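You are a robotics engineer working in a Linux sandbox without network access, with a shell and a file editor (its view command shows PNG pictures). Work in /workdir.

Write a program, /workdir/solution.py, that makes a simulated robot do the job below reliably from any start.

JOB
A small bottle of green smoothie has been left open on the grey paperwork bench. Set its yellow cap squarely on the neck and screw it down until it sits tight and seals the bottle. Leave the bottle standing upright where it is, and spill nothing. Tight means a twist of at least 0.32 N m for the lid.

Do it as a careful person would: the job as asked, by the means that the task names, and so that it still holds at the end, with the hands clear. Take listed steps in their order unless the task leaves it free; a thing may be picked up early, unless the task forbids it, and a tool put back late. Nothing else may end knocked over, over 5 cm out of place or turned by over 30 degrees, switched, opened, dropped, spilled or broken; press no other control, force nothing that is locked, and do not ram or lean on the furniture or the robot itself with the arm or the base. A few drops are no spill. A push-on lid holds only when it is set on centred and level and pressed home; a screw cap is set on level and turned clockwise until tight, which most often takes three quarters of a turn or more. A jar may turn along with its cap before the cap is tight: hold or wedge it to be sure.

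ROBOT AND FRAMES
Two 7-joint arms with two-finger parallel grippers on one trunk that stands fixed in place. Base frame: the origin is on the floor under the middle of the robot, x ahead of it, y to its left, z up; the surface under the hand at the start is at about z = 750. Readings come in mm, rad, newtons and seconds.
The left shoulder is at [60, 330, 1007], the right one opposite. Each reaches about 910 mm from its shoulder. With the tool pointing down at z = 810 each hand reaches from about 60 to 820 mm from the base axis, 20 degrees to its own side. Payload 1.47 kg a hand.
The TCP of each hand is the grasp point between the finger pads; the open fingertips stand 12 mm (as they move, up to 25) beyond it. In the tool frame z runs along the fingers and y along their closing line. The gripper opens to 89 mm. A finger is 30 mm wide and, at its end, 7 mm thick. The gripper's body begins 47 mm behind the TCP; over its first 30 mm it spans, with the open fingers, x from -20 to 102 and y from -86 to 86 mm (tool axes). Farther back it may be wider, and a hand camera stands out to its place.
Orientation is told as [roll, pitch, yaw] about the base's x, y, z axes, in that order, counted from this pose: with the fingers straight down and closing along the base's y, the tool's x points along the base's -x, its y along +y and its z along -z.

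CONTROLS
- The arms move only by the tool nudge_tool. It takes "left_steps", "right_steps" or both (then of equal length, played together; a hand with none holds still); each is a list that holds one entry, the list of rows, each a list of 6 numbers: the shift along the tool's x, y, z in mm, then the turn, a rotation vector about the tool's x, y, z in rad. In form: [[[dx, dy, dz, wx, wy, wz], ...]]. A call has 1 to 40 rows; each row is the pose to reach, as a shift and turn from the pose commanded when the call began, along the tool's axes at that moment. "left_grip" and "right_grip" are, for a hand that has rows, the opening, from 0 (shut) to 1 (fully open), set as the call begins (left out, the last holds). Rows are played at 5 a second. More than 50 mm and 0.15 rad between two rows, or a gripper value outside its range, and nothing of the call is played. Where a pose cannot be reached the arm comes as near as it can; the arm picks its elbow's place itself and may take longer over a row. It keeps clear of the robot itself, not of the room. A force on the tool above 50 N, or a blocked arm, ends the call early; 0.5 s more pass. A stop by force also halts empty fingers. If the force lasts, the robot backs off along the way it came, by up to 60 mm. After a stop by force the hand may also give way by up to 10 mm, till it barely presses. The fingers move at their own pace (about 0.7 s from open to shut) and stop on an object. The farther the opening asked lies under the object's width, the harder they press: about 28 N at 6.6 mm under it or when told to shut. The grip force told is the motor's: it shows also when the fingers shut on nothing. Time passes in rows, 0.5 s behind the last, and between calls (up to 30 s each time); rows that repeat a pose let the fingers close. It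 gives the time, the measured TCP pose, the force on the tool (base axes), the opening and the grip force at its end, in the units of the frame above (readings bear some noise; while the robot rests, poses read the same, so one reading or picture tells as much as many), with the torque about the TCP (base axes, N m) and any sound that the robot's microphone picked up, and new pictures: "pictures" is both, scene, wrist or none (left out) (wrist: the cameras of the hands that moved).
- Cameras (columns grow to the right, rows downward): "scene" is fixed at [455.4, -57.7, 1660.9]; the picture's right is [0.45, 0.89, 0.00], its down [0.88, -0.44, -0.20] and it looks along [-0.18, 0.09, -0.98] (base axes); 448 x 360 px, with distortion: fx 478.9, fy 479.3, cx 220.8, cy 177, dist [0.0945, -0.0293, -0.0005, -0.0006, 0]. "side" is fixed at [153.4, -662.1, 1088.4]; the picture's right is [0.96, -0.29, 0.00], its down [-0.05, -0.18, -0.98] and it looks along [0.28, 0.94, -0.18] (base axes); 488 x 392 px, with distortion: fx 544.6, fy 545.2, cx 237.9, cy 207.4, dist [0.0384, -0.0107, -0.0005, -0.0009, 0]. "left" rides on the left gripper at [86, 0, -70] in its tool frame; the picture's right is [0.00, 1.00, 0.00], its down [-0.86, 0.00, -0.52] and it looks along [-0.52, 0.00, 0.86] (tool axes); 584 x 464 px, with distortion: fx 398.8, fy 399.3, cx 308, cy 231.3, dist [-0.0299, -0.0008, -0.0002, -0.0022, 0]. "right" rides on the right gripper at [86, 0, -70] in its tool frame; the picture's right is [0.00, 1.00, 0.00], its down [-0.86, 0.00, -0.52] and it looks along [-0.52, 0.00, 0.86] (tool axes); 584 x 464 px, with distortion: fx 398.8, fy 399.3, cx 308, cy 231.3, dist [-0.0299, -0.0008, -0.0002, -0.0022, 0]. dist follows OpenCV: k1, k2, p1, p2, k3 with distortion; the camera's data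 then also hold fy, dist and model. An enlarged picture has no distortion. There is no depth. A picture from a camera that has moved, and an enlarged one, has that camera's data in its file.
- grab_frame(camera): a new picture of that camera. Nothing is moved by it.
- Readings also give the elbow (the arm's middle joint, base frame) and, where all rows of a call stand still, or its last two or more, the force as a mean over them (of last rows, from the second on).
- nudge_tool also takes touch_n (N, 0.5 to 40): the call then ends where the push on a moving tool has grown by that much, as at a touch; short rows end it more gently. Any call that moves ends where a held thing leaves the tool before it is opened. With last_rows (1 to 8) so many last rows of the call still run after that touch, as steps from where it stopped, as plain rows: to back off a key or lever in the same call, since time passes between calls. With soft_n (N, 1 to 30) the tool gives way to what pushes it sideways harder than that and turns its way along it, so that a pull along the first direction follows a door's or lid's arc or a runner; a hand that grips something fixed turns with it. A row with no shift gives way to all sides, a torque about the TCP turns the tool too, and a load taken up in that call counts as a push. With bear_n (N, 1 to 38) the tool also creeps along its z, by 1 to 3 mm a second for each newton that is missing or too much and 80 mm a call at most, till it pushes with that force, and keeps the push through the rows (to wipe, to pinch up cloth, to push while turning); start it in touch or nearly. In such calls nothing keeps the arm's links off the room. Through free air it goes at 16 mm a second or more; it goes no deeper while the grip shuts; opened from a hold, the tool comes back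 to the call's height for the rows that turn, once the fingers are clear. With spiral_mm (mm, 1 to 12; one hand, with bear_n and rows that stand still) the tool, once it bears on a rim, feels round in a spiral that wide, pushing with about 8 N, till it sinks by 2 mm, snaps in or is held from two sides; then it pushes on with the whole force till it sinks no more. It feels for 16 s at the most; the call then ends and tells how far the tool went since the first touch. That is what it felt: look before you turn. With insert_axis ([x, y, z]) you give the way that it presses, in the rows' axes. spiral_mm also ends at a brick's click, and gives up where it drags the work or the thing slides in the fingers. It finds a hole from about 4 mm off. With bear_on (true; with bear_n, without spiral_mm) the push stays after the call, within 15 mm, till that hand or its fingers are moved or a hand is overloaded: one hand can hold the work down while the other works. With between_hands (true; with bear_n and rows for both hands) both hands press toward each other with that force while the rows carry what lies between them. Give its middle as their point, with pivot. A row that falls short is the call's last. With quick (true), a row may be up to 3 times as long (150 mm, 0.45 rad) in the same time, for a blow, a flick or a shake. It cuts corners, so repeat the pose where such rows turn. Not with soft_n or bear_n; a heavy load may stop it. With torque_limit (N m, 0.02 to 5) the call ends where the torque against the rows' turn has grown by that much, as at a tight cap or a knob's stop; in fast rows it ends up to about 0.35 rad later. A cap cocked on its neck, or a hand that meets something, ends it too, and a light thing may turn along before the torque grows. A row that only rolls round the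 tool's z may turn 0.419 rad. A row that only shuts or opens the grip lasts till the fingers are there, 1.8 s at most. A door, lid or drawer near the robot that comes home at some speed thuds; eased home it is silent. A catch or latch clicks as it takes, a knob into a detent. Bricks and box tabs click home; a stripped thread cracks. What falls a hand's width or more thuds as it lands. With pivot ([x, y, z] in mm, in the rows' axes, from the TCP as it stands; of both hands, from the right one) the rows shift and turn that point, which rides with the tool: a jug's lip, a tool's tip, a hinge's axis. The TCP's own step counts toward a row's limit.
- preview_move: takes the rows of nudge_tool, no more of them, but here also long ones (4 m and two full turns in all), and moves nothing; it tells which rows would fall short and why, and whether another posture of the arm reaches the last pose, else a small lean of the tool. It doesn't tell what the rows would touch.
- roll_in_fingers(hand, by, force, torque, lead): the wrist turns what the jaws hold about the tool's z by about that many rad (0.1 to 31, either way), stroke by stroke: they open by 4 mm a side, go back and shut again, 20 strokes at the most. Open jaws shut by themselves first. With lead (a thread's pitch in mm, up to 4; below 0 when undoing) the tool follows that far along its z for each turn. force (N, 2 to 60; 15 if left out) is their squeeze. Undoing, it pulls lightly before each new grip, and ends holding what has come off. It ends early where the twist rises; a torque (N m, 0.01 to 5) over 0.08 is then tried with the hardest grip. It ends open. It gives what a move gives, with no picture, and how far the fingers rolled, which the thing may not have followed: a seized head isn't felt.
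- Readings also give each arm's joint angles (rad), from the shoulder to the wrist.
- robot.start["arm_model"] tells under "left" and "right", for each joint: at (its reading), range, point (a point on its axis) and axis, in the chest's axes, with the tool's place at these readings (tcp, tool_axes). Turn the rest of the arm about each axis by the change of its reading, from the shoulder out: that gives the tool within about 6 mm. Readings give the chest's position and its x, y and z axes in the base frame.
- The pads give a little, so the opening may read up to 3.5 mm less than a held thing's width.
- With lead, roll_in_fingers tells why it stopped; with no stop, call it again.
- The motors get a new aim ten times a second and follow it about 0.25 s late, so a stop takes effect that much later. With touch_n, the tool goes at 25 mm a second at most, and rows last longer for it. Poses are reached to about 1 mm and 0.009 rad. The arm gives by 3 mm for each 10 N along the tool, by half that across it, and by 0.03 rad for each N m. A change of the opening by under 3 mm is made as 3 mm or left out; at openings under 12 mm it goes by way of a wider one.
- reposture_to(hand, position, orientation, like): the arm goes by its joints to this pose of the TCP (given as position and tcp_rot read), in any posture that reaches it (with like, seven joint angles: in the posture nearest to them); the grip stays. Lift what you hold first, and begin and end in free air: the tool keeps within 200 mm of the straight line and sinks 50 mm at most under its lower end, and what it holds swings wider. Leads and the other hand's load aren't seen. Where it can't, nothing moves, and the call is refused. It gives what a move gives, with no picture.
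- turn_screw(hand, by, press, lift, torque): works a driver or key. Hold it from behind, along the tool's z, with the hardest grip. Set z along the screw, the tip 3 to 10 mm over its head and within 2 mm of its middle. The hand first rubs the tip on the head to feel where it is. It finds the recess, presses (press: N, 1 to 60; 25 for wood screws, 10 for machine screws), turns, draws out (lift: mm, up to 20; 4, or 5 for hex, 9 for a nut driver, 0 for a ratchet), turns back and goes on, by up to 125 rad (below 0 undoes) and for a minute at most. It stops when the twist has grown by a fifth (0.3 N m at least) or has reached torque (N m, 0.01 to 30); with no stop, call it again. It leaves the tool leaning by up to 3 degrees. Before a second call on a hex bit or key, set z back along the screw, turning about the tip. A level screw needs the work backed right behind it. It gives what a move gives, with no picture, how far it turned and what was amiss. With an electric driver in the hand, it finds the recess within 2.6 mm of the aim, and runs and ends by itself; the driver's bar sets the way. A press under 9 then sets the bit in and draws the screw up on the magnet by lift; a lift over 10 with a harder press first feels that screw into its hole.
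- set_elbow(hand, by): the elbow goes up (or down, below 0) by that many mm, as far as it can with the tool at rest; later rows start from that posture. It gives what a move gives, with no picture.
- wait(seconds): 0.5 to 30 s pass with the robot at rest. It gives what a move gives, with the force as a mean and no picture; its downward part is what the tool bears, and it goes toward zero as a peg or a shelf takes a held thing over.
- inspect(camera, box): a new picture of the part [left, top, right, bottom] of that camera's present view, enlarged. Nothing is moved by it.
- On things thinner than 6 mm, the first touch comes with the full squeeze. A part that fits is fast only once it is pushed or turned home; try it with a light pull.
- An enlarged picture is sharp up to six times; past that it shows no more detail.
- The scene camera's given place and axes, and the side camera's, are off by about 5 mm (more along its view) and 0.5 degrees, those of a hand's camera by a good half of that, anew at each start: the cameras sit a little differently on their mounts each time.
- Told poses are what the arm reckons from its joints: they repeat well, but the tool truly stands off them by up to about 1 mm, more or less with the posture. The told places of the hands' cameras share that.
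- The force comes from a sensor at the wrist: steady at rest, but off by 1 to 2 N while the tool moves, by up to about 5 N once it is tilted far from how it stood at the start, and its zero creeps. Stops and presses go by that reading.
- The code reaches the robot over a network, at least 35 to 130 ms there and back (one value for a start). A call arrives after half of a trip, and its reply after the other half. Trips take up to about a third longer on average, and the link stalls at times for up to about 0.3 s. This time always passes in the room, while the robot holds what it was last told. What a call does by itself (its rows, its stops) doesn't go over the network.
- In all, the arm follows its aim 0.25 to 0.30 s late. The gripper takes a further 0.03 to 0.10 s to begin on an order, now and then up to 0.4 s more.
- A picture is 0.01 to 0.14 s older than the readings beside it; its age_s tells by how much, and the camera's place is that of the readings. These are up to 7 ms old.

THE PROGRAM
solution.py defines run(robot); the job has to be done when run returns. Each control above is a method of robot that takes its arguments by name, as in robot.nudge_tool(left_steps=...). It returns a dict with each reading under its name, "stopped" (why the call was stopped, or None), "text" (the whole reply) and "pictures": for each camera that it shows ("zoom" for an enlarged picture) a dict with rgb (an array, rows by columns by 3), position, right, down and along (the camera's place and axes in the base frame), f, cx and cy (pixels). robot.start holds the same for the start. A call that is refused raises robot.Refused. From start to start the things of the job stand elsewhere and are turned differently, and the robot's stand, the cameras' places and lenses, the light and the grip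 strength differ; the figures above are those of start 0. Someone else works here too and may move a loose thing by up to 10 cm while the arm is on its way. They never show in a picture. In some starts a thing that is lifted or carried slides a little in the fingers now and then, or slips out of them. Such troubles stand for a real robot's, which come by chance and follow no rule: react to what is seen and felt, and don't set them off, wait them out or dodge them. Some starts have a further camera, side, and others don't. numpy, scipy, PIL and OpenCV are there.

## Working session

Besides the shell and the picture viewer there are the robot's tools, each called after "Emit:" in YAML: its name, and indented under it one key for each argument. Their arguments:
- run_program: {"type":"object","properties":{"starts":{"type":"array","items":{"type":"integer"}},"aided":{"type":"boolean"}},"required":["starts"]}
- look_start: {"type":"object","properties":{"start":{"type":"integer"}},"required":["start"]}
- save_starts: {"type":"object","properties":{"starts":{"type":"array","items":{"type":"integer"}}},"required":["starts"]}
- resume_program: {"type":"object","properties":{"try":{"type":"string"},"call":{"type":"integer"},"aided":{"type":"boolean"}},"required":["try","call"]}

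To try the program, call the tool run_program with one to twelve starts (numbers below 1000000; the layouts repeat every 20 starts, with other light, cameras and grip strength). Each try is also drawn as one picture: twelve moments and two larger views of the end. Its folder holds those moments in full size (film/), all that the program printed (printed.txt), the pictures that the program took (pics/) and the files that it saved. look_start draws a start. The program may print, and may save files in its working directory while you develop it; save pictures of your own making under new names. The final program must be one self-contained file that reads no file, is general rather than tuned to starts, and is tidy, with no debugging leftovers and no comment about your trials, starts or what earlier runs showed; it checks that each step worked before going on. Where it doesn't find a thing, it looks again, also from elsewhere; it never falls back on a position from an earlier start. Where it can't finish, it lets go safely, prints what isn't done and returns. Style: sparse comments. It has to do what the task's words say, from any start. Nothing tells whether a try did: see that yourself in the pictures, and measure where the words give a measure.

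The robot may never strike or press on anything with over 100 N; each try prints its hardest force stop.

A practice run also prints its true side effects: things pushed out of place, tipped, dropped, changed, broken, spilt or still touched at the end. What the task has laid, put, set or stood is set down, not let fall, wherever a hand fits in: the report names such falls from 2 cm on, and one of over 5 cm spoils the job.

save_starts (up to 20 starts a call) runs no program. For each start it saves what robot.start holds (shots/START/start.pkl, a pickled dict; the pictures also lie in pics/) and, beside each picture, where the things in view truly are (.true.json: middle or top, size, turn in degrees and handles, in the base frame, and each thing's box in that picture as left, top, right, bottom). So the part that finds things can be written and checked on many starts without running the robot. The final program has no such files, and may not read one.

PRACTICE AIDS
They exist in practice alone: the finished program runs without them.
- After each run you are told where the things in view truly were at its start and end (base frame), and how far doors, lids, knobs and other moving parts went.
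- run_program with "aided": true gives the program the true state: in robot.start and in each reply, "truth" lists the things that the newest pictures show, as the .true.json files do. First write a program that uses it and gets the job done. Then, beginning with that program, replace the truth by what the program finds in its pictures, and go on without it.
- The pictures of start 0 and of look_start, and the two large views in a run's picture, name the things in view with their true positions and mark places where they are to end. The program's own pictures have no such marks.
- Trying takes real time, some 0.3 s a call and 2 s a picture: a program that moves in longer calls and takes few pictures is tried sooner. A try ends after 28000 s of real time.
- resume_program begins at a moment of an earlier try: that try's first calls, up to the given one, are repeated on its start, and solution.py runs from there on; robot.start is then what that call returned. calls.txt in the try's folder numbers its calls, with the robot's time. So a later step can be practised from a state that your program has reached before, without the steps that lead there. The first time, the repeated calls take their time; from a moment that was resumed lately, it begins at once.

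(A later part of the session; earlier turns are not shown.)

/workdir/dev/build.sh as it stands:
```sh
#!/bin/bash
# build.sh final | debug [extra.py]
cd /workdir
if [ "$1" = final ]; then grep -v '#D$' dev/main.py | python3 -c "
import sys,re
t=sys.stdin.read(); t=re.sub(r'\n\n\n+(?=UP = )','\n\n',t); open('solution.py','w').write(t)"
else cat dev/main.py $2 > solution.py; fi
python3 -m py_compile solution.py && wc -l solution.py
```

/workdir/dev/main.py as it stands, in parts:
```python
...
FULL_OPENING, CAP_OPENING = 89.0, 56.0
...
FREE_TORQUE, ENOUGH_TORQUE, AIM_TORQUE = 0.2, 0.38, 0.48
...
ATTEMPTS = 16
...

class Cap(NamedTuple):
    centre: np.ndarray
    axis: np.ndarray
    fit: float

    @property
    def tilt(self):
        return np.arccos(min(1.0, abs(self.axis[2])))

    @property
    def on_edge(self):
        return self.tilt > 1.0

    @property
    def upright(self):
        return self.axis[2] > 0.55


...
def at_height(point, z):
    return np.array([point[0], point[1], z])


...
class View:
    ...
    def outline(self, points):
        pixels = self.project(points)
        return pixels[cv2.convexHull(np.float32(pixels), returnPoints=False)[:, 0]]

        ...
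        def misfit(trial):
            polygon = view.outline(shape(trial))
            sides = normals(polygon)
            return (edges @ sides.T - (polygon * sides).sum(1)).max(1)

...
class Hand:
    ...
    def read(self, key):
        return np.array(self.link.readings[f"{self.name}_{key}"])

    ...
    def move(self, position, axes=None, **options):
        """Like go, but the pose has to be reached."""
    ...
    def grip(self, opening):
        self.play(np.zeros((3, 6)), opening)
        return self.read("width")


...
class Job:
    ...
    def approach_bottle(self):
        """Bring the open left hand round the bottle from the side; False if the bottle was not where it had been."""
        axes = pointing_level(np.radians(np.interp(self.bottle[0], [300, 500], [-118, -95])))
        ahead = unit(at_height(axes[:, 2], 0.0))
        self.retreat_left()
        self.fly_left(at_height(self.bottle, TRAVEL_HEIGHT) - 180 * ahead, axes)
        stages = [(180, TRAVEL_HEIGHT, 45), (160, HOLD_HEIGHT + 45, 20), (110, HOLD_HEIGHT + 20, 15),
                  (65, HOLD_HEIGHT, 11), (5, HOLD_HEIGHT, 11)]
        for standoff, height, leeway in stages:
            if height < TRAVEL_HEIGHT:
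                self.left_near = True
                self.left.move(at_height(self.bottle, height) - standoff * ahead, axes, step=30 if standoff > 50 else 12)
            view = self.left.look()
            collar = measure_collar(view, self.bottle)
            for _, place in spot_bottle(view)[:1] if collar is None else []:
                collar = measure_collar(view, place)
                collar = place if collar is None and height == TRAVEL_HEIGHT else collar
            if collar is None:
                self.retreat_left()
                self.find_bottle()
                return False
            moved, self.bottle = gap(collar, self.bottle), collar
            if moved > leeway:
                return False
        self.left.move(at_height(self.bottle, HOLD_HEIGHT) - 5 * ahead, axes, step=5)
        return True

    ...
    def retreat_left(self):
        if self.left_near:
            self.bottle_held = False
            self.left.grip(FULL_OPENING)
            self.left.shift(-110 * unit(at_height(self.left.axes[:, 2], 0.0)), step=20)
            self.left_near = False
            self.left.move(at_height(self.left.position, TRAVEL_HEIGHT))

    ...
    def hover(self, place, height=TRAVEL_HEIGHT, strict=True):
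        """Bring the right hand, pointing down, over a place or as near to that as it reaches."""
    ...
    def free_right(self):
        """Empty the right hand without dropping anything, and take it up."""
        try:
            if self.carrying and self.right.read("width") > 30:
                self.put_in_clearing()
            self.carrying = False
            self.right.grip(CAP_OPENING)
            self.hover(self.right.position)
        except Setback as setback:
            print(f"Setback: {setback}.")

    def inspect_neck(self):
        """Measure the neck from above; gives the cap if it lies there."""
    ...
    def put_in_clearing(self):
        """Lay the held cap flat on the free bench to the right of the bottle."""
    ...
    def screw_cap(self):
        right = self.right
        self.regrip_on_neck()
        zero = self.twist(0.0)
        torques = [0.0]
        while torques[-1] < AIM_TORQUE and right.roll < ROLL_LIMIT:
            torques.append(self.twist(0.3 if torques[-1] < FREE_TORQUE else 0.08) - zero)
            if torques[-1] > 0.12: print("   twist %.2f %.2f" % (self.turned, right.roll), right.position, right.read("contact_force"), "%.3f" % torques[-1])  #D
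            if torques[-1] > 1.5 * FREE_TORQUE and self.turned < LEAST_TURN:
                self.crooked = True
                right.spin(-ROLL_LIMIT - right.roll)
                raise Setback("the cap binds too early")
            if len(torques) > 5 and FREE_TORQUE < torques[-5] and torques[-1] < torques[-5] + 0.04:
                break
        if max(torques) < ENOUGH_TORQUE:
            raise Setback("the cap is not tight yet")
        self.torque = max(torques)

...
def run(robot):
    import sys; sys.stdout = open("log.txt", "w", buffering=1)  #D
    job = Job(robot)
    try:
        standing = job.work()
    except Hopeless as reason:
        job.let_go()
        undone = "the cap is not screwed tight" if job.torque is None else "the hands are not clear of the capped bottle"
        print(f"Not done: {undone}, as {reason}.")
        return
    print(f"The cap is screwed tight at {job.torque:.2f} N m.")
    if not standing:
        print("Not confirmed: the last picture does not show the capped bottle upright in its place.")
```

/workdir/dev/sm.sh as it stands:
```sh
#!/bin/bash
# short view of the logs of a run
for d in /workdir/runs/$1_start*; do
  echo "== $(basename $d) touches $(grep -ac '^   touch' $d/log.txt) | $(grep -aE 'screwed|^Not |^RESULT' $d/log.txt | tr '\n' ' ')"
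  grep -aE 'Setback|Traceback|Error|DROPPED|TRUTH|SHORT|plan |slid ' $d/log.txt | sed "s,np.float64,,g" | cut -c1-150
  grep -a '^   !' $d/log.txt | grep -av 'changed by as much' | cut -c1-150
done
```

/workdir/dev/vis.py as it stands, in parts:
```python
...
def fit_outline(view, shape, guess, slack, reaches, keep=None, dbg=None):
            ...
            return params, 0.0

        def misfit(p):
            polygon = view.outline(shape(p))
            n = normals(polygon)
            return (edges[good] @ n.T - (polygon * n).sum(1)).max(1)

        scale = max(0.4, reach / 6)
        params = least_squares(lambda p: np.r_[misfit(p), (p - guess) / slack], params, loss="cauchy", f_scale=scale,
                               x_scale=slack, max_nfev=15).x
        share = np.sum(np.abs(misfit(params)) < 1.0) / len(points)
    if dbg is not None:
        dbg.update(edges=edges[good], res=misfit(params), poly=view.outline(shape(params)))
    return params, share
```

Emit:
run_program:
  starts: [13,16,18,2,6,10]
  aided: true

```text
start 13: the program ran to its end; ended at 118 s after 101 calls; force stops 0; side effects: smoothie bottle was pushed out of place; picture: runs/026_start13/film.png
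truly, at the start (base frame, mm): smoothie bottle middle [299.0, 86.0, 824.0], turned 130.0 degrees; training certificate middle [575.0, 230.0, 750.0], its own corners [[474.0, 309.0, 751.0], [467.0, 161.0, 750.0], [676.0, 151.0, 750.0], [684.0, 299.0, 750.0]], 100% lying open; lid middle [390.0, -60.0, 757.0], turned 180.0 degrees; training certificate middle [575.0, 395.0, 750.0], its own corners [[469.0, 466.0, 750.0], [472.0, 318.0, 750.0], [682.0, 323.0, 750.0], [678.0, 471.0, 751.0]], 100% lying open; set of contract pages middle [575.0, 60.0, 752.0], turned -92.0 degrees; set of order forms middle [575.0, -110.0, 752.0], turned -88.0 degrees
truly, at the end (base frame, mm): smoothie bottle middle [240.0, 165.0, 824.0], turned 132.0 degrees; lid middle [240.0, 165.0, 894.0], turned -84.0 degrees; training certificate middle [575.0, 230.0, 750.0], its own corners [[474.0, 309.0, 751.0], [467.0, 161.0, 750.0], [676.0, 151.0, 750.0], [684.0, 299.0, 750.0]], 100% lying open; training certificate middle [575.0, 395.0, 750.0], its own corners [[469.0, 466.0, 750.0], [472.0, 318.0, 750.0], [682.0, 323.0, 750.0], [678.0, 471.0, 751.0]], 100% lying open; set of contract pages middle [575.0, 60.0, 752.0], turned -92.0 degrees
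truly, parts that move: label printer print key slides from 0 (shut) to 2 (open) mm: -0 at the start, -0 to -0 on the way, -0 at the end; printing calculator zero key slides from 0 (shut) to 2 (open) mm: -0 at the start, -0 to -0 on the way, -0 at the end; printing calculator total key slides from 0 (shut) to 2 (open) mm: -0 at the start, -0 to -0 on the way, -0 at the end; printing calculator one key slides from 0 (shut) to 2 (open) mm: -0 at the start, -0 to -0 on the way, -0 at the end; printing calculator two key slides from 0 (shut) to 2 (open) mm: -0 at the start, -0 to -0 on the way, -0 at the end; printing calculator four key slides from 0 (shut) to 2 (open) mm: -0 at the start, -0 to -0 on the way, -0 at the end; printing calculator three key slides from 0 (shut) to 2 (open) mm: -0 at the start, -0 to -0 on the way, -0 at the end; printing calculator five key slides from 0 (shut) to 2 (open) mm: -0 at the start, -0 to -0 on the way, -0 at the end

start 16: the program ran to its end; ended at 132 s after 102 calls; force stops 0; side effects: smoothie bottle was pushed out of place; picture: runs/026_start16/film.png
truly, at the start (base frame, mm): smoothie bottle middle [386.0, 184.0, 824.0], turned 46.0 degrees; lid middle [490.0, -10.0, 757.0], turned 180.0 degrees; set of order forms middle [675.0, -60.0, 752.0], turned -88.0 degrees; training certificate middle [675.0, 445.0, 750.0], its own corners [[569.0, 516.0, 750.0], [572.0, 368.0, 750.0], [782.0, 373.0, 750.0], [778.0, 521.0, 751.0]], 100% lying open; training certificate middle [675.0, 280.0, 750.0], its own corners [[574.0, 359.0, 751.0], [567.0, 211.0, 750.0], [776.0, 201.0, 750.0], [784.0, 348.0, 750.0]], 100% lying open
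truly, at the end (base frame, mm): smoothie bottle middle [383.0, 283.0, 824.0], turned 45.0 degrees; lid middle [383.0, 283.0, 894.0], turned -80.0 degrees; training certificate middle [675.0, 445.0, 750.0], its own corners [[569.0, 516.0, 750.0], [572.0, 368.0, 750.0], [782.0, 373.0, 750.0], [778.0, 521.0, 751.0]], 100% lying open; training certificate middle [675.0, 280.0, 750.0], its own corners [[574.0, 359.0, 751.0], [567.0, 211.0, 750.0], [776.0, 201.0, 750.0], [784.0, 348.0, 750.0]], 100% lying open; set of contract pages middle [675.0, 110.0, 752.0], turned -92.0 degrees
truly, parts that move: printing calculator zero key slides from 0 (shut) to 2 (open) mm: -0 at the start, -0 to -0 on the way, -0 at the end; printing calculator total key slides from 0 (shut) to 2 (open) mm: -0 at the start, -0 to -0 on the way, -0 at the end; printing calculator three key slides from 0 (shut) to 2 (open) mm: -0 at the start, -0 to -0 on the way, -0 at the end; printing calculator two key slides from 0 (shut) to 2 (open) mm: -0 at the start, -0 to -0 on the way, -0 at the end; printing calculator one key slides from 0 (shut) to 2 (open) mm: -0 at the start, -0 to -0 on the way, -0 at the end; printing calculator four key slides from 0 (shut) to 2 (open) mm: -0 at the start, -0 to -0 on the way, -0 at the end

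start 18: the program ran to its end; ended at 129 s after 104 calls; force stops 0; side effects: smoothie bottle was pushed out of place; picture: runs/026_start18/film.png
truly, at the start (base frame, mm): smoothie bottle middle [497.0, 119.0, 824.0], turned 23.0 degrees; lid middle [490.0, -10.0, 757.0], turned 180.0 degrees; set of order forms middle [675.0, -60.0, 752.0], turned -88.0 degrees; set of invoices middle [675.0, -230.0, 756.0], turned -90.0 degrees; set of invoices middle [675.0, -230.0, 752.0], turned -92.0 degrees; set of contract pages middle [675.0, 110.0, 752.0], turned -92.0 degrees; printing calculator power switch middle [809.0, -37.0, 787.0], turned to -12.0 degrees (shut -12.0, open 12.0)
truly, at the end (base frame, mm): smoothie bottle middle [508.0, 218.0, 824.0], turned 11.0 degrees; lid middle [508.0, 218.0, 894.0], turned -90.0 degrees; training certificate middle [675.0, 280.0, 750.0], its own corners [[574.0, 359.0, 751.0], [567.0, 211.0, 750.0], [776.0, 201.0, 750.0], [784.0, 348.0, 750.0]], 100% lying open; training certificate middle [675.0, 445.0, 750.0], its own corners [[569.0, 516.0, 750.0], [572.0, 368.0, 750.0], [782.0, 373.0, 750.0], [778.0, 521.0, 751.0]], 100% lying open; set of contract pages middle [675.0, 110.0, 752.0], turned -92.0 degrees; set of order forms middle [675.0, -60.0, 752.0], turned -88.0 degrees; pencil middle [672.0, 590.0, 753.0], turned -179.0 degrees; printing calculator zero key middle [805.0, 85.0, 785.0], slid to -0.0 (shut 0.0, open 2.0); printing calculator total key middle [805.0, 60.0, 785.0], slid to -0.0 (shut 0.0, open 2.0); pencil middle [672.0, 620.0, 753.0], turned 178.0 degrees; printing calculator one key middle [830.0, 85.0, 785.0], slid to -0.0 (shut 0.0, open 2.0); printing calculator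 two key middle [830.0, 60.0, 785.0], slid to -0.0 (shut 0.0, open 2.0); printing calculator three key middle [830.0, 35.0, 785.0], slid to -0.0 (shut 0.0, open 2.0); printing calculator power switch middle [809.0, -37.0, 787.0], turned to -12.0 degrees (shut -12.0, open 12.0); printing calculator plus key middle [830.0, 10.0, 785.0], slid to -0.0 (shut 0.0, open 2.0); pencil middle [672.0, 650.0, 753.0], turned -176.0 degrees
truly, parts that move: printing calculator power switch turns from -12 (shut) to 12 (open) degrees: -12 at the start, -12 to -12 on the way, -12 at the end; label printer print key slides from 0 (shut) to 2 (open) mm: -0 at the start, -0 to -0 on the way, -0 at the end; printing calculator zero key slides from 0 (shut) to 2 (open) mm: -0 at the start, -0 to -0 on the way, -0 at the end; printing calculator total key slides from 0 (shut) to 2 (open) mm: -0 at the start, -0 to -0 on the way, -0 at the end; printing calculator one key slides from 0 (shut) to 2 (open) mm: -0 at the start, -0 to -0 on the way, -0 at the end; printing calculator two key slides from 0 (shut) to 2 (open) mm: -0 at the start, -0 to -0 on the way, -0 at the end; printing calculator four key slides from 0 (shut) to 2 (open) mm: -0 at the start, -0 to -0 on the way, -0 at the end; printing calculator three key slides from 0 (shut) to 2 (open) mm: -0 at the start, -0 to -0 on the way, -0 at the end

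start 2: the program ran to its end; ended at 188 s after 156 calls; force stops 0; side effects: smoothie bottle was pushed out of place; picture: runs/026_start2/film.png
truly, at the start (base frame, mm): smoothie bottle middle [418.0, 9.0, 824.0], turned -5.0 degrees; lid middle [440.0, -110.0, 757.0], turned 180.0 degrees; set of order forms middle [625.0, -160.0, 752.0], turned -88.0 degrees; set of invoices middle [625.0, -330.0, 756.0], turned -90.0 degrees; set of invoices middle [625.0, -330.0, 752.0], turned -92.0 degrees; training certificate middle [625.0, 180.0, 750.0], its own corners [[524.0, 259.0, 751.0], [517.0, 111.0, 750.0], [726.0, 101.0, 750.0], [734.0, 248.0, 750.0]], 100% lying open
truly, at the end (base frame, mm): smoothie bottle middle [368.0, -76.0, 824.0], turned -5.0 degrees; lid middle [368.0, -76.0, 894.0], turned 31.0 degrees; set of contract pages middle [625.0, 10.0, 752.0], turned -92.0 degrees; training certificate middle [625.0, 180.0, 750.0], its own corners [[524.0, 259.0, 751.0], [517.0, 111.0, 750.0], [726.0, 101.0, 750.0], [734.0, 248.0, 750.0]], 100% lying open; set of order forms middle [625.0, -160.0, 752.0], turned -88.0 degrees; printing calculator zero key middle [755.0, -15.0, 785.0], slid to -0.0 (shut 0.0, open 2.0); set of invoices middle [625.0, -330.0, 756.0], turned -90.0 degrees; set of invoices middle [625.0, -330.0, 752.0], turned -92.0 degrees; training certificate middle [625.0, 345.0, 750.0], its own corners [[519.0, 416.0, 750.0], [522.0, 268.0, 750.0], [732.0, 273.0, 750.0], [728.0, 421.0, 751.0]], 100% lying open
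truly, parts that move: printing calculator zero key slides from 0 (shut) to 2 (open) mm: -0 at the start, -0 to -0 on the way, -0 at the end; label printer print key slides from 0 (shut) to 2 (open) mm: -0 at the start, -0 to -0 on the way, -0 at the end; printing calculator total key slides from 0 (shut) to 2 (open) mm: -0 at the start, -0 to -0 on the way, -0 at the end; printing calculator one key slides from 0 (shut) to 2 (open) mm: -0 at the start, -0 to -0 on the way, -0 at the end; printing calculator two key slides from 0 (shut) to 2 (open) mm: -0 at the start, -0 to -0 on the way, -0 at the end; printing calculator four key slides from 0 (shut) to 2 (open) mm: -0 at the start, -0 to -0 on the way, -0 at the end; printing calculator three key slides from 0 (shut) to 2 (open) mm: -0 at the start, -0 to -0 on the way, -0 at the end; printing calculator five key slides from 0 (shut) to 2 (open) mm: -0 at the start, -0 to -0 on the way, -0 at the end

start 6: the program ran to its end; ended at 184 s after 152 calls; force stops 0; side effects: smoothie bottle was pushed out of place; picture: runs/026_start6/film.png
truly, at the start (base frame, mm): smoothie bottle middle [392.0, -26.0, 824.0], turned -45.0 degrees; lid middle [440.0, -110.0, 757.0], turned 180.0 degrees
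truly, at the end (base frame, mm): smoothie bottle middle [334.0, -107.0, 824.0], turned -41.0 degrees; lid middle [334.0, -107.0, 894.0], turned 56.0 degrees; set of contract pages middle [625.0, 10.0, 752.0], turned -92.0 degrees; set of order forms middle [625.0, -160.0, 752.0], turned -88.0 degrees; training certificate middle [625.0, 180.0, 750.0], its own corners [[524.0, 259.0, 751.0], [517.0, 111.0, 750.0], [726.0, 101.0, 750.0], [734.0, 248.0, 750.0]], 100% lying open
truly, parts that move: printing calculator zero key slides from 0 (shut) to 2 (open) mm: -0 at the start, -0 to -0 on the way, -0 at the end; printing calculator total key slides from 0 (shut) to 2 (open) mm: -0 at the start, -0 to -0 on the way, -0 at the end; label printer print key slides from 0 (shut) to 2 (open) mm: -0 at the start, -0 to -0 on the way, -0 at the end; printing calculator one key slides from 0 (shut) to 2 (open) mm: -0 at the start, -0 to -0 on the way, -0 at the end; printing calculator two key slides from 0 (shut) to 2 (open) mm: -0 at the start, -0 to -0 on the way, -0 at the end; printing calculator four key slides from 0 (shut) to 2 (open) mm: -0 at the start, -0 to -0 on the way, -0 at the end; printing calculator three key slides from 0 (shut) to 2 (open) mm: -0 at the start, -0 to -0 on the way, -0 at the end; printing calculator five key slides from 0 (shut) to 2 (open) mm: -0 at the start, -0 to -0 on the way, -0 at the end

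start 10: the program ran to its end; ended at 117 s after 100 calls; force stops 0; side effects: smoothie bottle was pushed out of place; picture: runs/026_start10/film.png
truly, at the start (base frame, mm): smoothie bottle middle [353.0, 42.0, 824.0], turned 6.0 degrees; lid middle [390.0, -110.0, 757.0], turned 180.0 degrees; set of order forms middle [575.0, -160.0, 752.0], turned -88.0 degrees; set of invoices middle [575.0, -330.0, 756.0], turned -90.0 degrees; set of invoices middle [575.0, -330.0, 752.0], turned -92.0 degrees; training certificate middle [575.0, 180.0, 750.0], its own corners [[474.0, 259.0, 751.0], [467.0, 111.0, 750.0], [676.0, 101.0, 750.0], [684.0, 249.0, 750.0]], 100% lying open; set of contract pages middle [575.0, 10.0, 752.0], turned -92.0 degrees; printing calculator power switch middle [709.0, -137.0, 787.0], turned to -12.0 degrees (shut -12.0, open 12.0); printing calculator total key middle [705.0, -40.0, 785.0], slid to -0.0 (shut 0.0, open 2.0); printing calculator plus key middle [730.0, -90.0, 785.0], slid to -0.0 (shut 0.0, open 2.0); printing calculator three key middle [730.0, -65.0, 785.0], slid to -0.0 (shut 0.0, open 2.0); printing calculator zero key middle [705.0, -15.0, 785.0], slid to -0.0 (shut 0.0, open 2.0); training certificate middle [575.0, 345.0, 750.0], its own corners [[469.0, 416.0, 750.0], [472.0, 268.0, 750.0], [682.0, 273.0, 750.0], [678.0, 421.0, 751.0]], 100% lying open; printing calculator two key middle [730.0, -40.0, 785.0], slid to -0.0 (shut 0.0, open 2.0); printing calculator times key middle [755.0, -90.0, 785.0], slid to -0.0 (shut 0.0, open 2.0); printing calculator one key middle [730.0, -15.0, 785.0], slid to -0.0 (shut 0.0, open 2.0)
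truly, at the end (base frame, mm): smoothie bottle middle [285.0, -30.0, 824.0], turned 8.0 degrees; lid middle [285.0, -30.0, 894.0], turned -80.0 degrees; set of contract pages middle [575.0, 10.0, 752.0], turned -92.0 degrees; training certificate middle [575.0, 180.0, 750.0], its own corners [[474.0, 259.0, 751.0], [467.0, 111.0, 750.0], [676.0, 101.0, 750.0], [684.0, 249.0, 750.0]], 100% lying open; set of order forms middle [575.0, -160.0, 752.0], turned -88.0 degrees; printing calculator zero key middle [705.0, -15.0, 785.0], slid to -0.0 (shut 0.0, open 2.0); training certificate middle [575.0, 345.0, 750.0], its own corners [[469.0, 416.0, 750.0], [472.0, 268.0, 750.0], [682.0, 273.0, 750.0], [678.0, 421.0, 751.0]], 100% lying open; printing calculator total key middle [705.0, -40.0, 785.0], slid to -0.0 (shut 0.0, open 2.0); set of invoices middle [575.0, -330.0, 756.0], turned -90.0 degrees; set of invoices middle [575.0, -330.0, 752.0], turned -92.0 degrees
truly, parts that move: printing calculator power switch turns from -12 (shut) to 12 (open) degrees: -12 at the start, -12 to -12 on the way, -12 at the end; printing calculator total key slides from 0 (shut) to 2 (open) mm: -0 at the start, -0 to -0 on the way, -0 at the end; printing calculator plus key slides from 0 (shut) to 2 (open) mm: -0 at the start, -0 to -0 on the way, -0 at the end; printing calculator three key slides from 0 (shut) to 2 (open) mm: -0 at the start, -0 to -0 on the way, -0 at the end; printing calculator zero key slides from 0 (shut) to 2 (open) mm: -0 at the start, -0 to -0 on the way, -0 at the end; printing calculator two key slides from 0 (shut) to 2 (open) mm: -0 at the start, -0 to -0 on the way, -0 at the end; printing calculator times key slides from 0 (shut) to 2 (open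) mm: -0 at the start, -0 to -0 on the way, -0 at the end; printing calculator one key slides from 0 (shut) to 2 (open) mm: -0 at the start, -0 to -0 on the way, -0 at the end
```

```bash
cd /workdir; dev/sm.sh 026; grep -av '^   !' runs/026_start18/log.txt | tail -22 | cut -c1-140;  grep -av '^   !' runs/026_start2/log.txt | grep -aE 'collar|held [0-9]' | cut -c1-140 | head -40
```

```text
== 026_start10 touches 1 | RESULT True 0.5 
   slid [-70. -70.   0.] [ 0.9 -0.2  0.1]
DROPPED moved bottle [-70, -70, 0]
TRUTH {'smooth': ([284.0, -29.0, 824.0], 0), 'lid': ([390.0, -110.0, 757.0], 0)} 3
   plan spin 0.0 lean 0.00 room 22 gap 133
== 026_start13 touches 1 | RESULT True 0.55 
   slid [-60.  80.   0.] [-0.3  0.4  1.4]
DROPPED moved bottle [-60, 80, 0]
TRUTH {'smooth': ([240.0, 165.0, 824.0], 0), 'lid': ([390.0, -60.0, 757.0], 0)} 3
   plan spin 0.0 lean 0.00 room 22 gap 271
== 026_start16 touches 1 | RESULT True 0.48 
   slid [  0. 100.   0.] [-0.2  0.4  0.4]
DROPPED moved bottle [0, 100, 0]
TRUTH {'smooth': ([384.0, 283.0, 824.0], 0), 'lid': ([490.0, -10.0, 757.0], 0)} 3
   slid [-18.19 -34.72   0.  ] [0.1 0.7 0.2]
   plan spin 0.0 lean 0.00 room 22 gap 287
   slid [18.19 34.72 -0.  ] [-0.9  0.3  0.6]
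== 026_start18 touches 1 | RESULT True 0.54 
   slid [20. 98.  0.] [ 3.9 -0.6 -0.8]
DROPPED moved bottle [20, 98, 0]
TRUTH {'smooth': ([512.0, 216.0, 824.0], 0), 'lid': ([490.0, -10.0, 757.0], 0)} 3
   slid [-27.42 -33.48   0.  ] [ 4.2 -0.3 -0.9]
   plan spin 0.0 lean 0.00 room 22 gap 193
   slid [27.42 33.48 -0.  ] [ 4.  -1.  -0.8]
== 026_start2 touches 4 | RESULT True 0.51 
   slid [-58. -81.   0.] [-0.1  4.2  1.4]
DROPPED moved bottle [-58, -81, 0]
TRUTH {'smooth': ([363.0, -73.0, 824.0], 0), 'lid': ([440.0, -110.0, 757.0], 0)} 3
   plan spin -0.2 lean 0.35 room 13 gap 82
   plan spin -0.8 lean 0.15 room 16 gap 82
   plan spin 0.0 lean 0.00 room 22 gap 259
== 026_start6 touches 3 | RESULT True 0.57 
   slid [-62. -78.   0.] [0.8 0.7 0.3]
DROPPED moved bottle [-62, -78, 0]
TRUTH {'smooth': ([331.0, -105.0, 824.0], 0), 'lid': ([440.0, -110.0, 757.0], 0)} 3
   plan spin -0.9 lean 0.35 room 18 gap 108
   plan spin -0.5 lean 0.00 room 22 gap 108
   plan spin 0.0 lean 0.00 room 22 gap 270
   plan spin 0.0 lean 0.00 room 22 gap 193
      take 170 [489.12 -10.17 757.93] [ 0. -0.  1.] 1.00
      take 70 [489.62 -10.21 758.67] [0. 0. 1.] 1.00
      take 20 [489.75 -10.05 758.37] [0. 0. 1.] 1.00
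      way up: fits 1.00 0.67 contrast -0.25
   gripped [489.7  -9.5 778.4] 40.3 27.9 [-0.2 -0.3  0.1]
      held [ 0.6   0.   20.02] [-0.  0. -1.] seen [ 0.83 -0.   20.2 ] 0.81
      held [ 0.6   0.   20.02] [-0.  0. -1.] seen [ 0.01  0.   20.39] 0.84
      collar [480.13 183.97 880.74] 1.00 guess [479.46 184.29 875.5 ] score 0.93
      held [ 0.6   0.   20.02] [-0.  0. -1.] seen [ 0.7   0.   20.66] 0.86
   touch 898.1 [480.9 183.1 918.1] [0.5 0.2 0.3] [-0.01  0.   -0.01]
      held [ 0.6   0.   20.02] [-0.  0. -1.] seen [ 0.1   0.   20.64] 0.82
      on neck: both [480.72 182.74 896.98] 0.92 alone [480.67 182.8  897.09] [ 0. -0.  1.] 0.92
   on neck [480.72 182.74 896.98] [0. 0. 1.] 0.92 [480.71 182.73 883.  ]
   twist 4.50 1.72 [481.2 182.2 914.3] [ 0.4 -1.7  5.9] 0.380
   twist 4.58 1.78 [481.2 182.4 914.2] [ 0.  -2.   6.2] 0.460
   twist 4.66 1.87 [481.1 183.4 914.2] [ 0.  -0.6  6.1] 0.380
   twist 4.74 1.94 [481.3 183.5 914.2] [0.7 0.  5.7] 0.540
   slid [27.42 33.48 -0.  ] [ 4.  -1.  -0.8]
      on neck: both [508.35 217.62 895.14] 0.82 alone [508.06 214.8  894.06] [ 0. -0.  1.] 0.59
   end [508.35 217.62 895.14] [0. 0. 1.] 0.82 [508.13 216.21 883.  ]
RESULT True 0.54
      collar [422.2   13.47 890.21] 1.00 guess [418.65  -0.07 878.5 ] score 0.94
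      collar [420.38   7.13 884.03] 1.00 guess [419.2    4.47 881.5 ] score 0.82
      collar [419.92   5.74 883.95] 1.00 guess [418.88   2.63 881.5 ] score 0.82
      collar [420.01   5.89 883.91] 0.98 guess [418.42  -0.26 883.  ] score 0.82
      collar [419.79   6.61 883.94] 0.92 guess [420.01   5.89 883.  ] score 1.00
      collar [422.2    3.48 883.05] 0.86 guess [421.29   2.11 881.5 ] score 0.98
   held 52.8 27.4 [-0.5  4.2  1.5]
      collar [403.65  22.43 892.  ] 0.00 guess [403.65  22.43 892.  ] score 0.39
      collar [369.   -65.21 889.79] 0.98 guess [361.37 -85.07 875.5 ] score 0.94
      collar [367.42 -68.72 889.99] 1.00 guess [363.   -80.21 878.5 ] score 0.99
      collar [365.22 -74.62 884.23] 1.00 guess [365.92 -71.72 884.5 ] score 0.79
      collar [364.6  -76.   883.61] 1.00 guess [363.72 -77.62 881.5 ] score 0.79
      collar [364.64 -75.76 884.06] 0.98 guess [366.1 -73.  884.5] score 0.82
      collar [364.78 -75.36 883.81] 0.96 guess [364.64 -75.76 883.  ] score 0.97
      collar [366.94 -79.01 883.17] 0.92 guess [366.28 -81.36 881.5 ] score 0.98
   held 52.4 27.9 [-0.9  4.2  1.6]
      collar [366.21 -74.84 887.63] 0.94 guess [366.94 -74.51 881.5 ] score 0.79
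      collar [364.35 -75.9  882.38] 0.94 guess [363.94 -76.01 877.  ] score 0.88
      collar [365.59 -73.16 884.  ] 0.98 guess [365.44 -73.01 880.  ] score 0.89
      collar [370.32 -70.65 890.18] 1.00 guess [366.12 -83.02 878.5 ] score 1.05
      collar [368.06 -76.54 884.22] 1.00 guess [367.32 -76.65 883.  ] score 0.79
      collar [367.41 -77.67 883.58] 1.00 guess [368.06 -75.04 883.  ] score 0.82
      collar [367.48 -77.36 884.08] 0.98 guess [368.91 -74.67 884.5 ] score 0.82
      collar [367.65 -77.26 884.14] 0.98 guess [367.48 -77.36 883.  ] score 1.03
      collar [369.12 -80.59 883.01] 0.92 guess [367.65 -81.76 881.5 ] score 1.00
   held 52.8 27.0 [-0.5  3.8  1.6]
      collar [367.94 -77.09 880.55] 1.00 guess [367.62 -77.59 874.  ] score 0.83
      collar [368.07 -77.05 880.29] 1.00 guess [367.98 -77.26 875.5 ] score 0.94
```

```bash
cd /workdir; python3 - <<'E'
p='dev/main.py'; t=open(p).read()
def rep(a,b,n=1):
    global t
    assert t.count(a)==n,(a,t.count(a)); t=t.replace(a,b)
rep("""            if len(torques) > 5 and FREE_TORQUE < torques[-5] and torques[-1] < torques[-5] + 0.04:
                break
""","""            if torques[-2] > FREE_TORQUE and torques[-1] < torques[-2] + 0.02:
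                break  # one of the grips is slipping
""")
open(p,'w').write(t)
E
dev/build.sh final; awk 'length>120{print FILENAME": "FNR": "length}' solution.py; python3 -m pyflakes solution.py 2>&1 | head; grep -n 'print(\|open(' solution.py; sed -n 1,60p solution.py
```

```text
962 solution.py
solution.py: 604: 121
solution.py: 957: 121
python3.13: No module named pyflakes
500:                print(f"Setback: {setback}.")
666:            print(f"Setback: {setback}.")
948:            print(f"Setback: {setback}.")
958:        print(f"Not done: {undone}, as {reason}.")
960:    print(f"The cap is screwed tight at {job.torque:.2f} N m.")
962:        print("Not confirmed: the last picture does not show the capped bottle upright in its place.")
"""Screw the yellow cap onto the smoothie bottle: the left hand holds the bottle, the right one works the cap."""

from typing import NamedTuple

import cv2
import numpy as np
from scipy.optimize import least_squares
from scipy.spatial.transform import Rotation

UP = np.array([0.0, 0.0, 1.0])
DOWN = np.diag([-1.0, 1.0, -1.0])

# Lengths are in mm. A profile lists (radius, height) about the middle of a round part.
BENCH = 750.0
CAP_RADIUS, CAP_HALF = 20.5, 7.7
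CAP_PROFILE = [(20.5, -7.7), (19.85, 4.8), (19.05, 6.6), (17.2, 7.4)]
COLLAR_PROFILE = [(20.1, -2.2), (20.1, 2.2)]
BODY_PROFILE = [(28.0, -46.0), (28.0, 46.0)]
BODY_HEIGHT = BENCH + 46
HOLD_HEIGHT = BENCH + 70
LIQUID_HEIGHT = BENCH + 92
COLLAR_HEIGHT = BENCH + 133
RIM_HEIGHT = BENCH + 148
SEATED_HEIGHT, SEATED_LEEWAY = BENCH + 147, 4.5
CARRY_HEIGHT = BENCH + 210
TRAVEL_HEIGHT = BENCH + 240

FULL_OPENING, CAP_OPENING = 89.0, 56.0
FINGER_REACH, FINGER_HALF = 24.5, 15.0
GRIP_DEPTH = 19.8
# Fingers, linkage, body, wrist, camera and the block opposite it, as (low corner, high corner) in the tool's frame.
HAND_BOXES = np.array([
    [[-15, -40, -25], [15, -20, 22]],
    [[-15, 20, -25], [15, 40, 22]],
    [[-20, -70, -80], [20, 70, -15]],
    [[-33, -47, -170], [33, 47, -47]],
    [[-48, -48, -320], [48, 48, -170]],
    [[0, -20, -115], [115, 20, -58]],
    [[-56, -18, -123], [0, 18, -82]],
], float)
RIGHT_SHOULDER, ARM_LENGTH, WRIST_LINK, HAND_LENGTH = np.array([60.0, -330.0, 1007.0]), 640.0, 60.0, 270.0
APPROACH_STAGES = (170, 70, 20)
SIDE_POSTURE = [0.0, 0.6, 0.0, 2.25, 1.45, 1.5, -2.85]
SEARCH_POSES = [(-150, 1.0), (100, 0.0), (200, 1.6), (150, -1.6), (-100, -1.6), (-350, 0.0)]  # (y, yaw)
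ROLL_LIMIT = 2.8
GRASP_LEANS, SLIGHT_LEAN = (0.0, 0.15, 0.35, 0.55), 0.25
LEAN_TOWARD_CAMERA, LEAN_AWAY = np.radians(35), np.radians(-55)

FREE_TORQUE, ENOUGH_TORQUE, AIM_TORQUE = 0.2, 0.38, 0.48
LEAST_TURN = 2.4
ATTEMPTS = 16


class Setback(Exception):
    """A step did not work; the job goes on from a fresh look."""


class Hopeless(Exception):
    """The job cannot be finished."""
```

```bash
cd /workdir; python3 - <<'E'
p='dev/main.py'; t=open(p).read()
def rep(a,b,n=1):
    global t
    assert t.count(a)==n,(a,t.count(a)); t=t.replace(a,b)
rep("""                self.left.move(at_height(self.bottle, height) - standoff * ahead, axes, step=30 if standoff > 50 else 12)
""","""                target = at_height(self.bottle, height) - standoff * ahead
                self.left.move(target, axes, step=30 if standoff > 50 else 12)
""")
rep('''"the hands are not clear of the capped bottle"''','''"the hands are not clear of the bottle"''')
open(p,'w').write(t)
E
dev/build.sh final; awk 'length>120{print FILENAME": "FNR": "length}' solution.py
python3 - <<'E'
import ast,re
src=open('/workdir/solution.py').read(); tree=ast.parse(src)
names=set()
for n in ast.walk(tree):
    if isinstance(n,(ast.FunctionDef,ast.ClassDef)): names.add(n.name)
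    if isinstance(n,ast.Name) and isinstance(n.ctx,ast.Store): names.add(n.id)
    if isinstance(n,ast.Attribute) and isinstance(n.ctx,ast.Store): names.add(n.attr)
for k in sorted(names):
    if len(re.findall(r'\b'+k+r'\b',src))<2: print('unused',k)
E
grep -nE '#' solution.py | cut -c1-140; grep -niE 'truth|trial|start [0-9]|layout|debug' solution.py | cut -c1-140; sed -n 470,530p solution.py
```

```text
963 solution.py
unused run
13:# Lengths are in mm. A profile lists (radius, height) about the middle of a round part.
31:# Fingers, linkage, body, wrist, camera and the block opposite it, as (low corner, high corner) in the tool's frame.
44:SEARCH_POSES = [(-150, 1.0), (100, 0.0), (200, 1.6), (150, -1.6), (-100, -1.6), (-350, 0.0)]  # (y, yaw)
80:# ---------------------------------------------------------------- geometry
150:# ---------------------------------------------------------------- vision
375:# ---------------------------------------------------------------- robot
471:# ---------------------------------------------------------------- the job
515:    # ------------------------------------------------------------ searching
566:    # ------------------------------------------------------------ the left hand
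643:    # ------------------------------------------------------------ the right hand
928:                break  # one of the grips is slipping
288:        def misfit(trial):
289:            polygon = view.outline(shape(trial))
293:        params = least_squares(lambda trial: np.r_[misfit(trial), (trial - guess) / slack], params, loss="cauchy",

# ---------------------------------------------------------------- the job

class Job:
    def __init__(self, robot):
        self.link = Link(robot)
        self.left, self.right = Hand(self.link, "left"), Hand(self.link, "right")
        self.first_views = [View(picture) for picture in robot.start["pictures"].values()]
        self.bottle = None
        self.cap_place = None
        self.clearing = None
        self.displaced = np.zeros(3)
        self.left_level = False
        self.left_near = False
        self.bottle_held = False
        self.calibrated = False
        self.carrying = False
        self.grasp = None
        self.turned = 0.0
        self.crooked = False
        self.torque = None

    def work(self):
        for _ in range(ATTEMPTS):
            try:
                if self.torque is None:
                    self.advance()
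                if self.torque is not None:
                    return self.withdraw()
            except (Setback, ArithmeticError, ValueError, cv2.error) as setback:
                print(f"Setback: {setback}.")
                self.free_right()
        raise Hopeless("there were too many setbacks")

    def advance(self):
        """Carry the job on from the state that the cameras show."""
        if not self.bottle_held:
            self.hold_bottle()
        cap = self.inspect_neck()
        if cap is None or self.crooked or not self.is_seated(cap):
            if not self.fetch_cap(cap):
                return
            self.seat_cap()
        self.screw_cap()

    # ------------------------------------------------------------ searching

    def fresh_views(self):
        """Pictures from ever more places."""
        yield self.link.look("scene")
        self.park_left()
        yield self.link.look("scene")
        for y, yaw in SEARCH_POSES:
            self.hover([380, y], TRAVEL_HEIGHT + 80, strict=False)
            self.right.face(yaw)
            yield self.right.look()
        yield self.link.look("scene")

    def find_bottle(self):
        sightings = [item for view in self.first_views for item in spot_bottle(view)] if self.bottle is None else []
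        views = self.fresh_views()
```

```bash
cd /workdir; python3 - <<'E'
p='dev/main.py'; t=open(p).read()
def rep(a,b,n=1):
    global t
    assert t.count(a)==n,(a,t.count(a)); t=t.replace(a,b)
rep('''class Cap(NamedTuple):''','''MISHAPS = (Setback, ArithmeticError, ValueError, cv2.error)


class Cap(NamedTuple):''')
rep('''        for _ in range(ATTEMPTS):
            try:
                if self.torque is None:''','''        interrupted = False
        for _ in range(ATTEMPTS):
            try:
                if interrupted:
                    self.free_right()
                    interrupted = False
                if self.torque is None:''')
rep('''            except (Setback, ArithmeticError, ValueError, cv2.error) as setback:''','''            except MISHAPS as setback:''')
rep('''#D
                self.free_right()
        raise''','''#D
                interrupted = True
        raise''')
rep('''        try:
            if self.carrying and self.right.read("width") > 30:
                self.put_in_clearing()
            self.carrying = False
            self.right.grip(CAP_OPENING)
            self.hover(self.right.position)
        except Setback as setback:
            print(f"Setback: {setback}.")
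''','''        if self.carrying and self.right.read("width") > 30:
            self.put_in_clearing()
        self.carrying = False
        self.right.grip(CAP_OPENING)
        self.hover(self.right.position, strict=False)
''')
rep('''        self.free_right()
        try:
            self.retreat_left()
        except Setback as setback:
            print(f"Setback: {setback}.")
''','''        for release in (self.free_right, self.retreat_left):
            try:
                release()
            except MISHAPS as setback:
                print(f"Setback: {setback}.")
''')
rep("def misfit(trial):\n            polygon = view.outline(shape(trial))","def misfit(p):\n            polygon = view.outline(shape(p))")
rep("lambda trial: np.r_[misfit(trial), (trial - guess) / slack]","lambda p: np.r_[misfit(p), (p - guess) / slack]")
rep("ATTEMPTS = 16","ATTEMPTS = 20")
open(p,'w').write(t)
E
dev/build.sh final; awk 'length>120{print FILENAME": "FNR": "length}' solution.py; cp solution.py dev/final_a.py; sed -n 925,970p solution.py
```

```text
967 solution.py
        while torques[-1] < AIM_TORQUE and right.roll < ROLL_LIMIT:
            torques.append(self.twist(0.3 if torques[-1] < FREE_TORQUE else 0.08) - zero)
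            if torques[-1] > 1.5 * FREE_TORQUE and self.turned < LEAST_TURN:
                self.crooked = True
                right.spin(-ROLL_LIMIT - right.roll)
                raise Setback("the cap binds too early")
            if torques[-2] > FREE_TORQUE and torques[-1] < torques[-2] + 0.02:
                break  # one of the grips is slipping
        if max(torques) < ENOUGH_TORQUE:
            raise Setback("the cap is not tight yet")
        self.torque = max(torques)

    def withdraw(self):
        """Take both hands away; True if the capped bottle is then seen to stand as it did."""
        self.right.grip(CAP_OPENING)
        self.hover(self.bottle - self.displaced, CARRY_HEIGHT)
        if self.bottle_held:
            self.slide_bottle(-self.displaced)
        self.retreat_left()
        cap = measure_cap_on_neck(self.right.look(), self.bottle)
        self.hover(self.bottle - [0, 120, 0], TRAVEL_HEIGHT + 50)
        return cap.fit > 0.45 and cap.tilt < 0.1 and gap(cap.centre, self.bottle) < 20

    def let_go(self):
        for release in (self.free_right, self.retreat_left):
            try:
                release()
            except MISHAPS as setback:
                print(f"Setback: {setback}.")


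def run(robot):
    job = Job(robot)
    try:
        standing = job.work()
    except Hopeless as reason:
        job.let_go()
        undone = "the cap is not screwed tight" if job.torque is None else "the hands are not clear of the bottle"
        print(f"Not done: {undone}, as {reason}.")
        return
    print(f"The cap is screwed tight at {job.torque:.2f} N m.")
    if not standing:
        print("Not confirmed: the last picture does not show the capped bottle upright in its place.")
```

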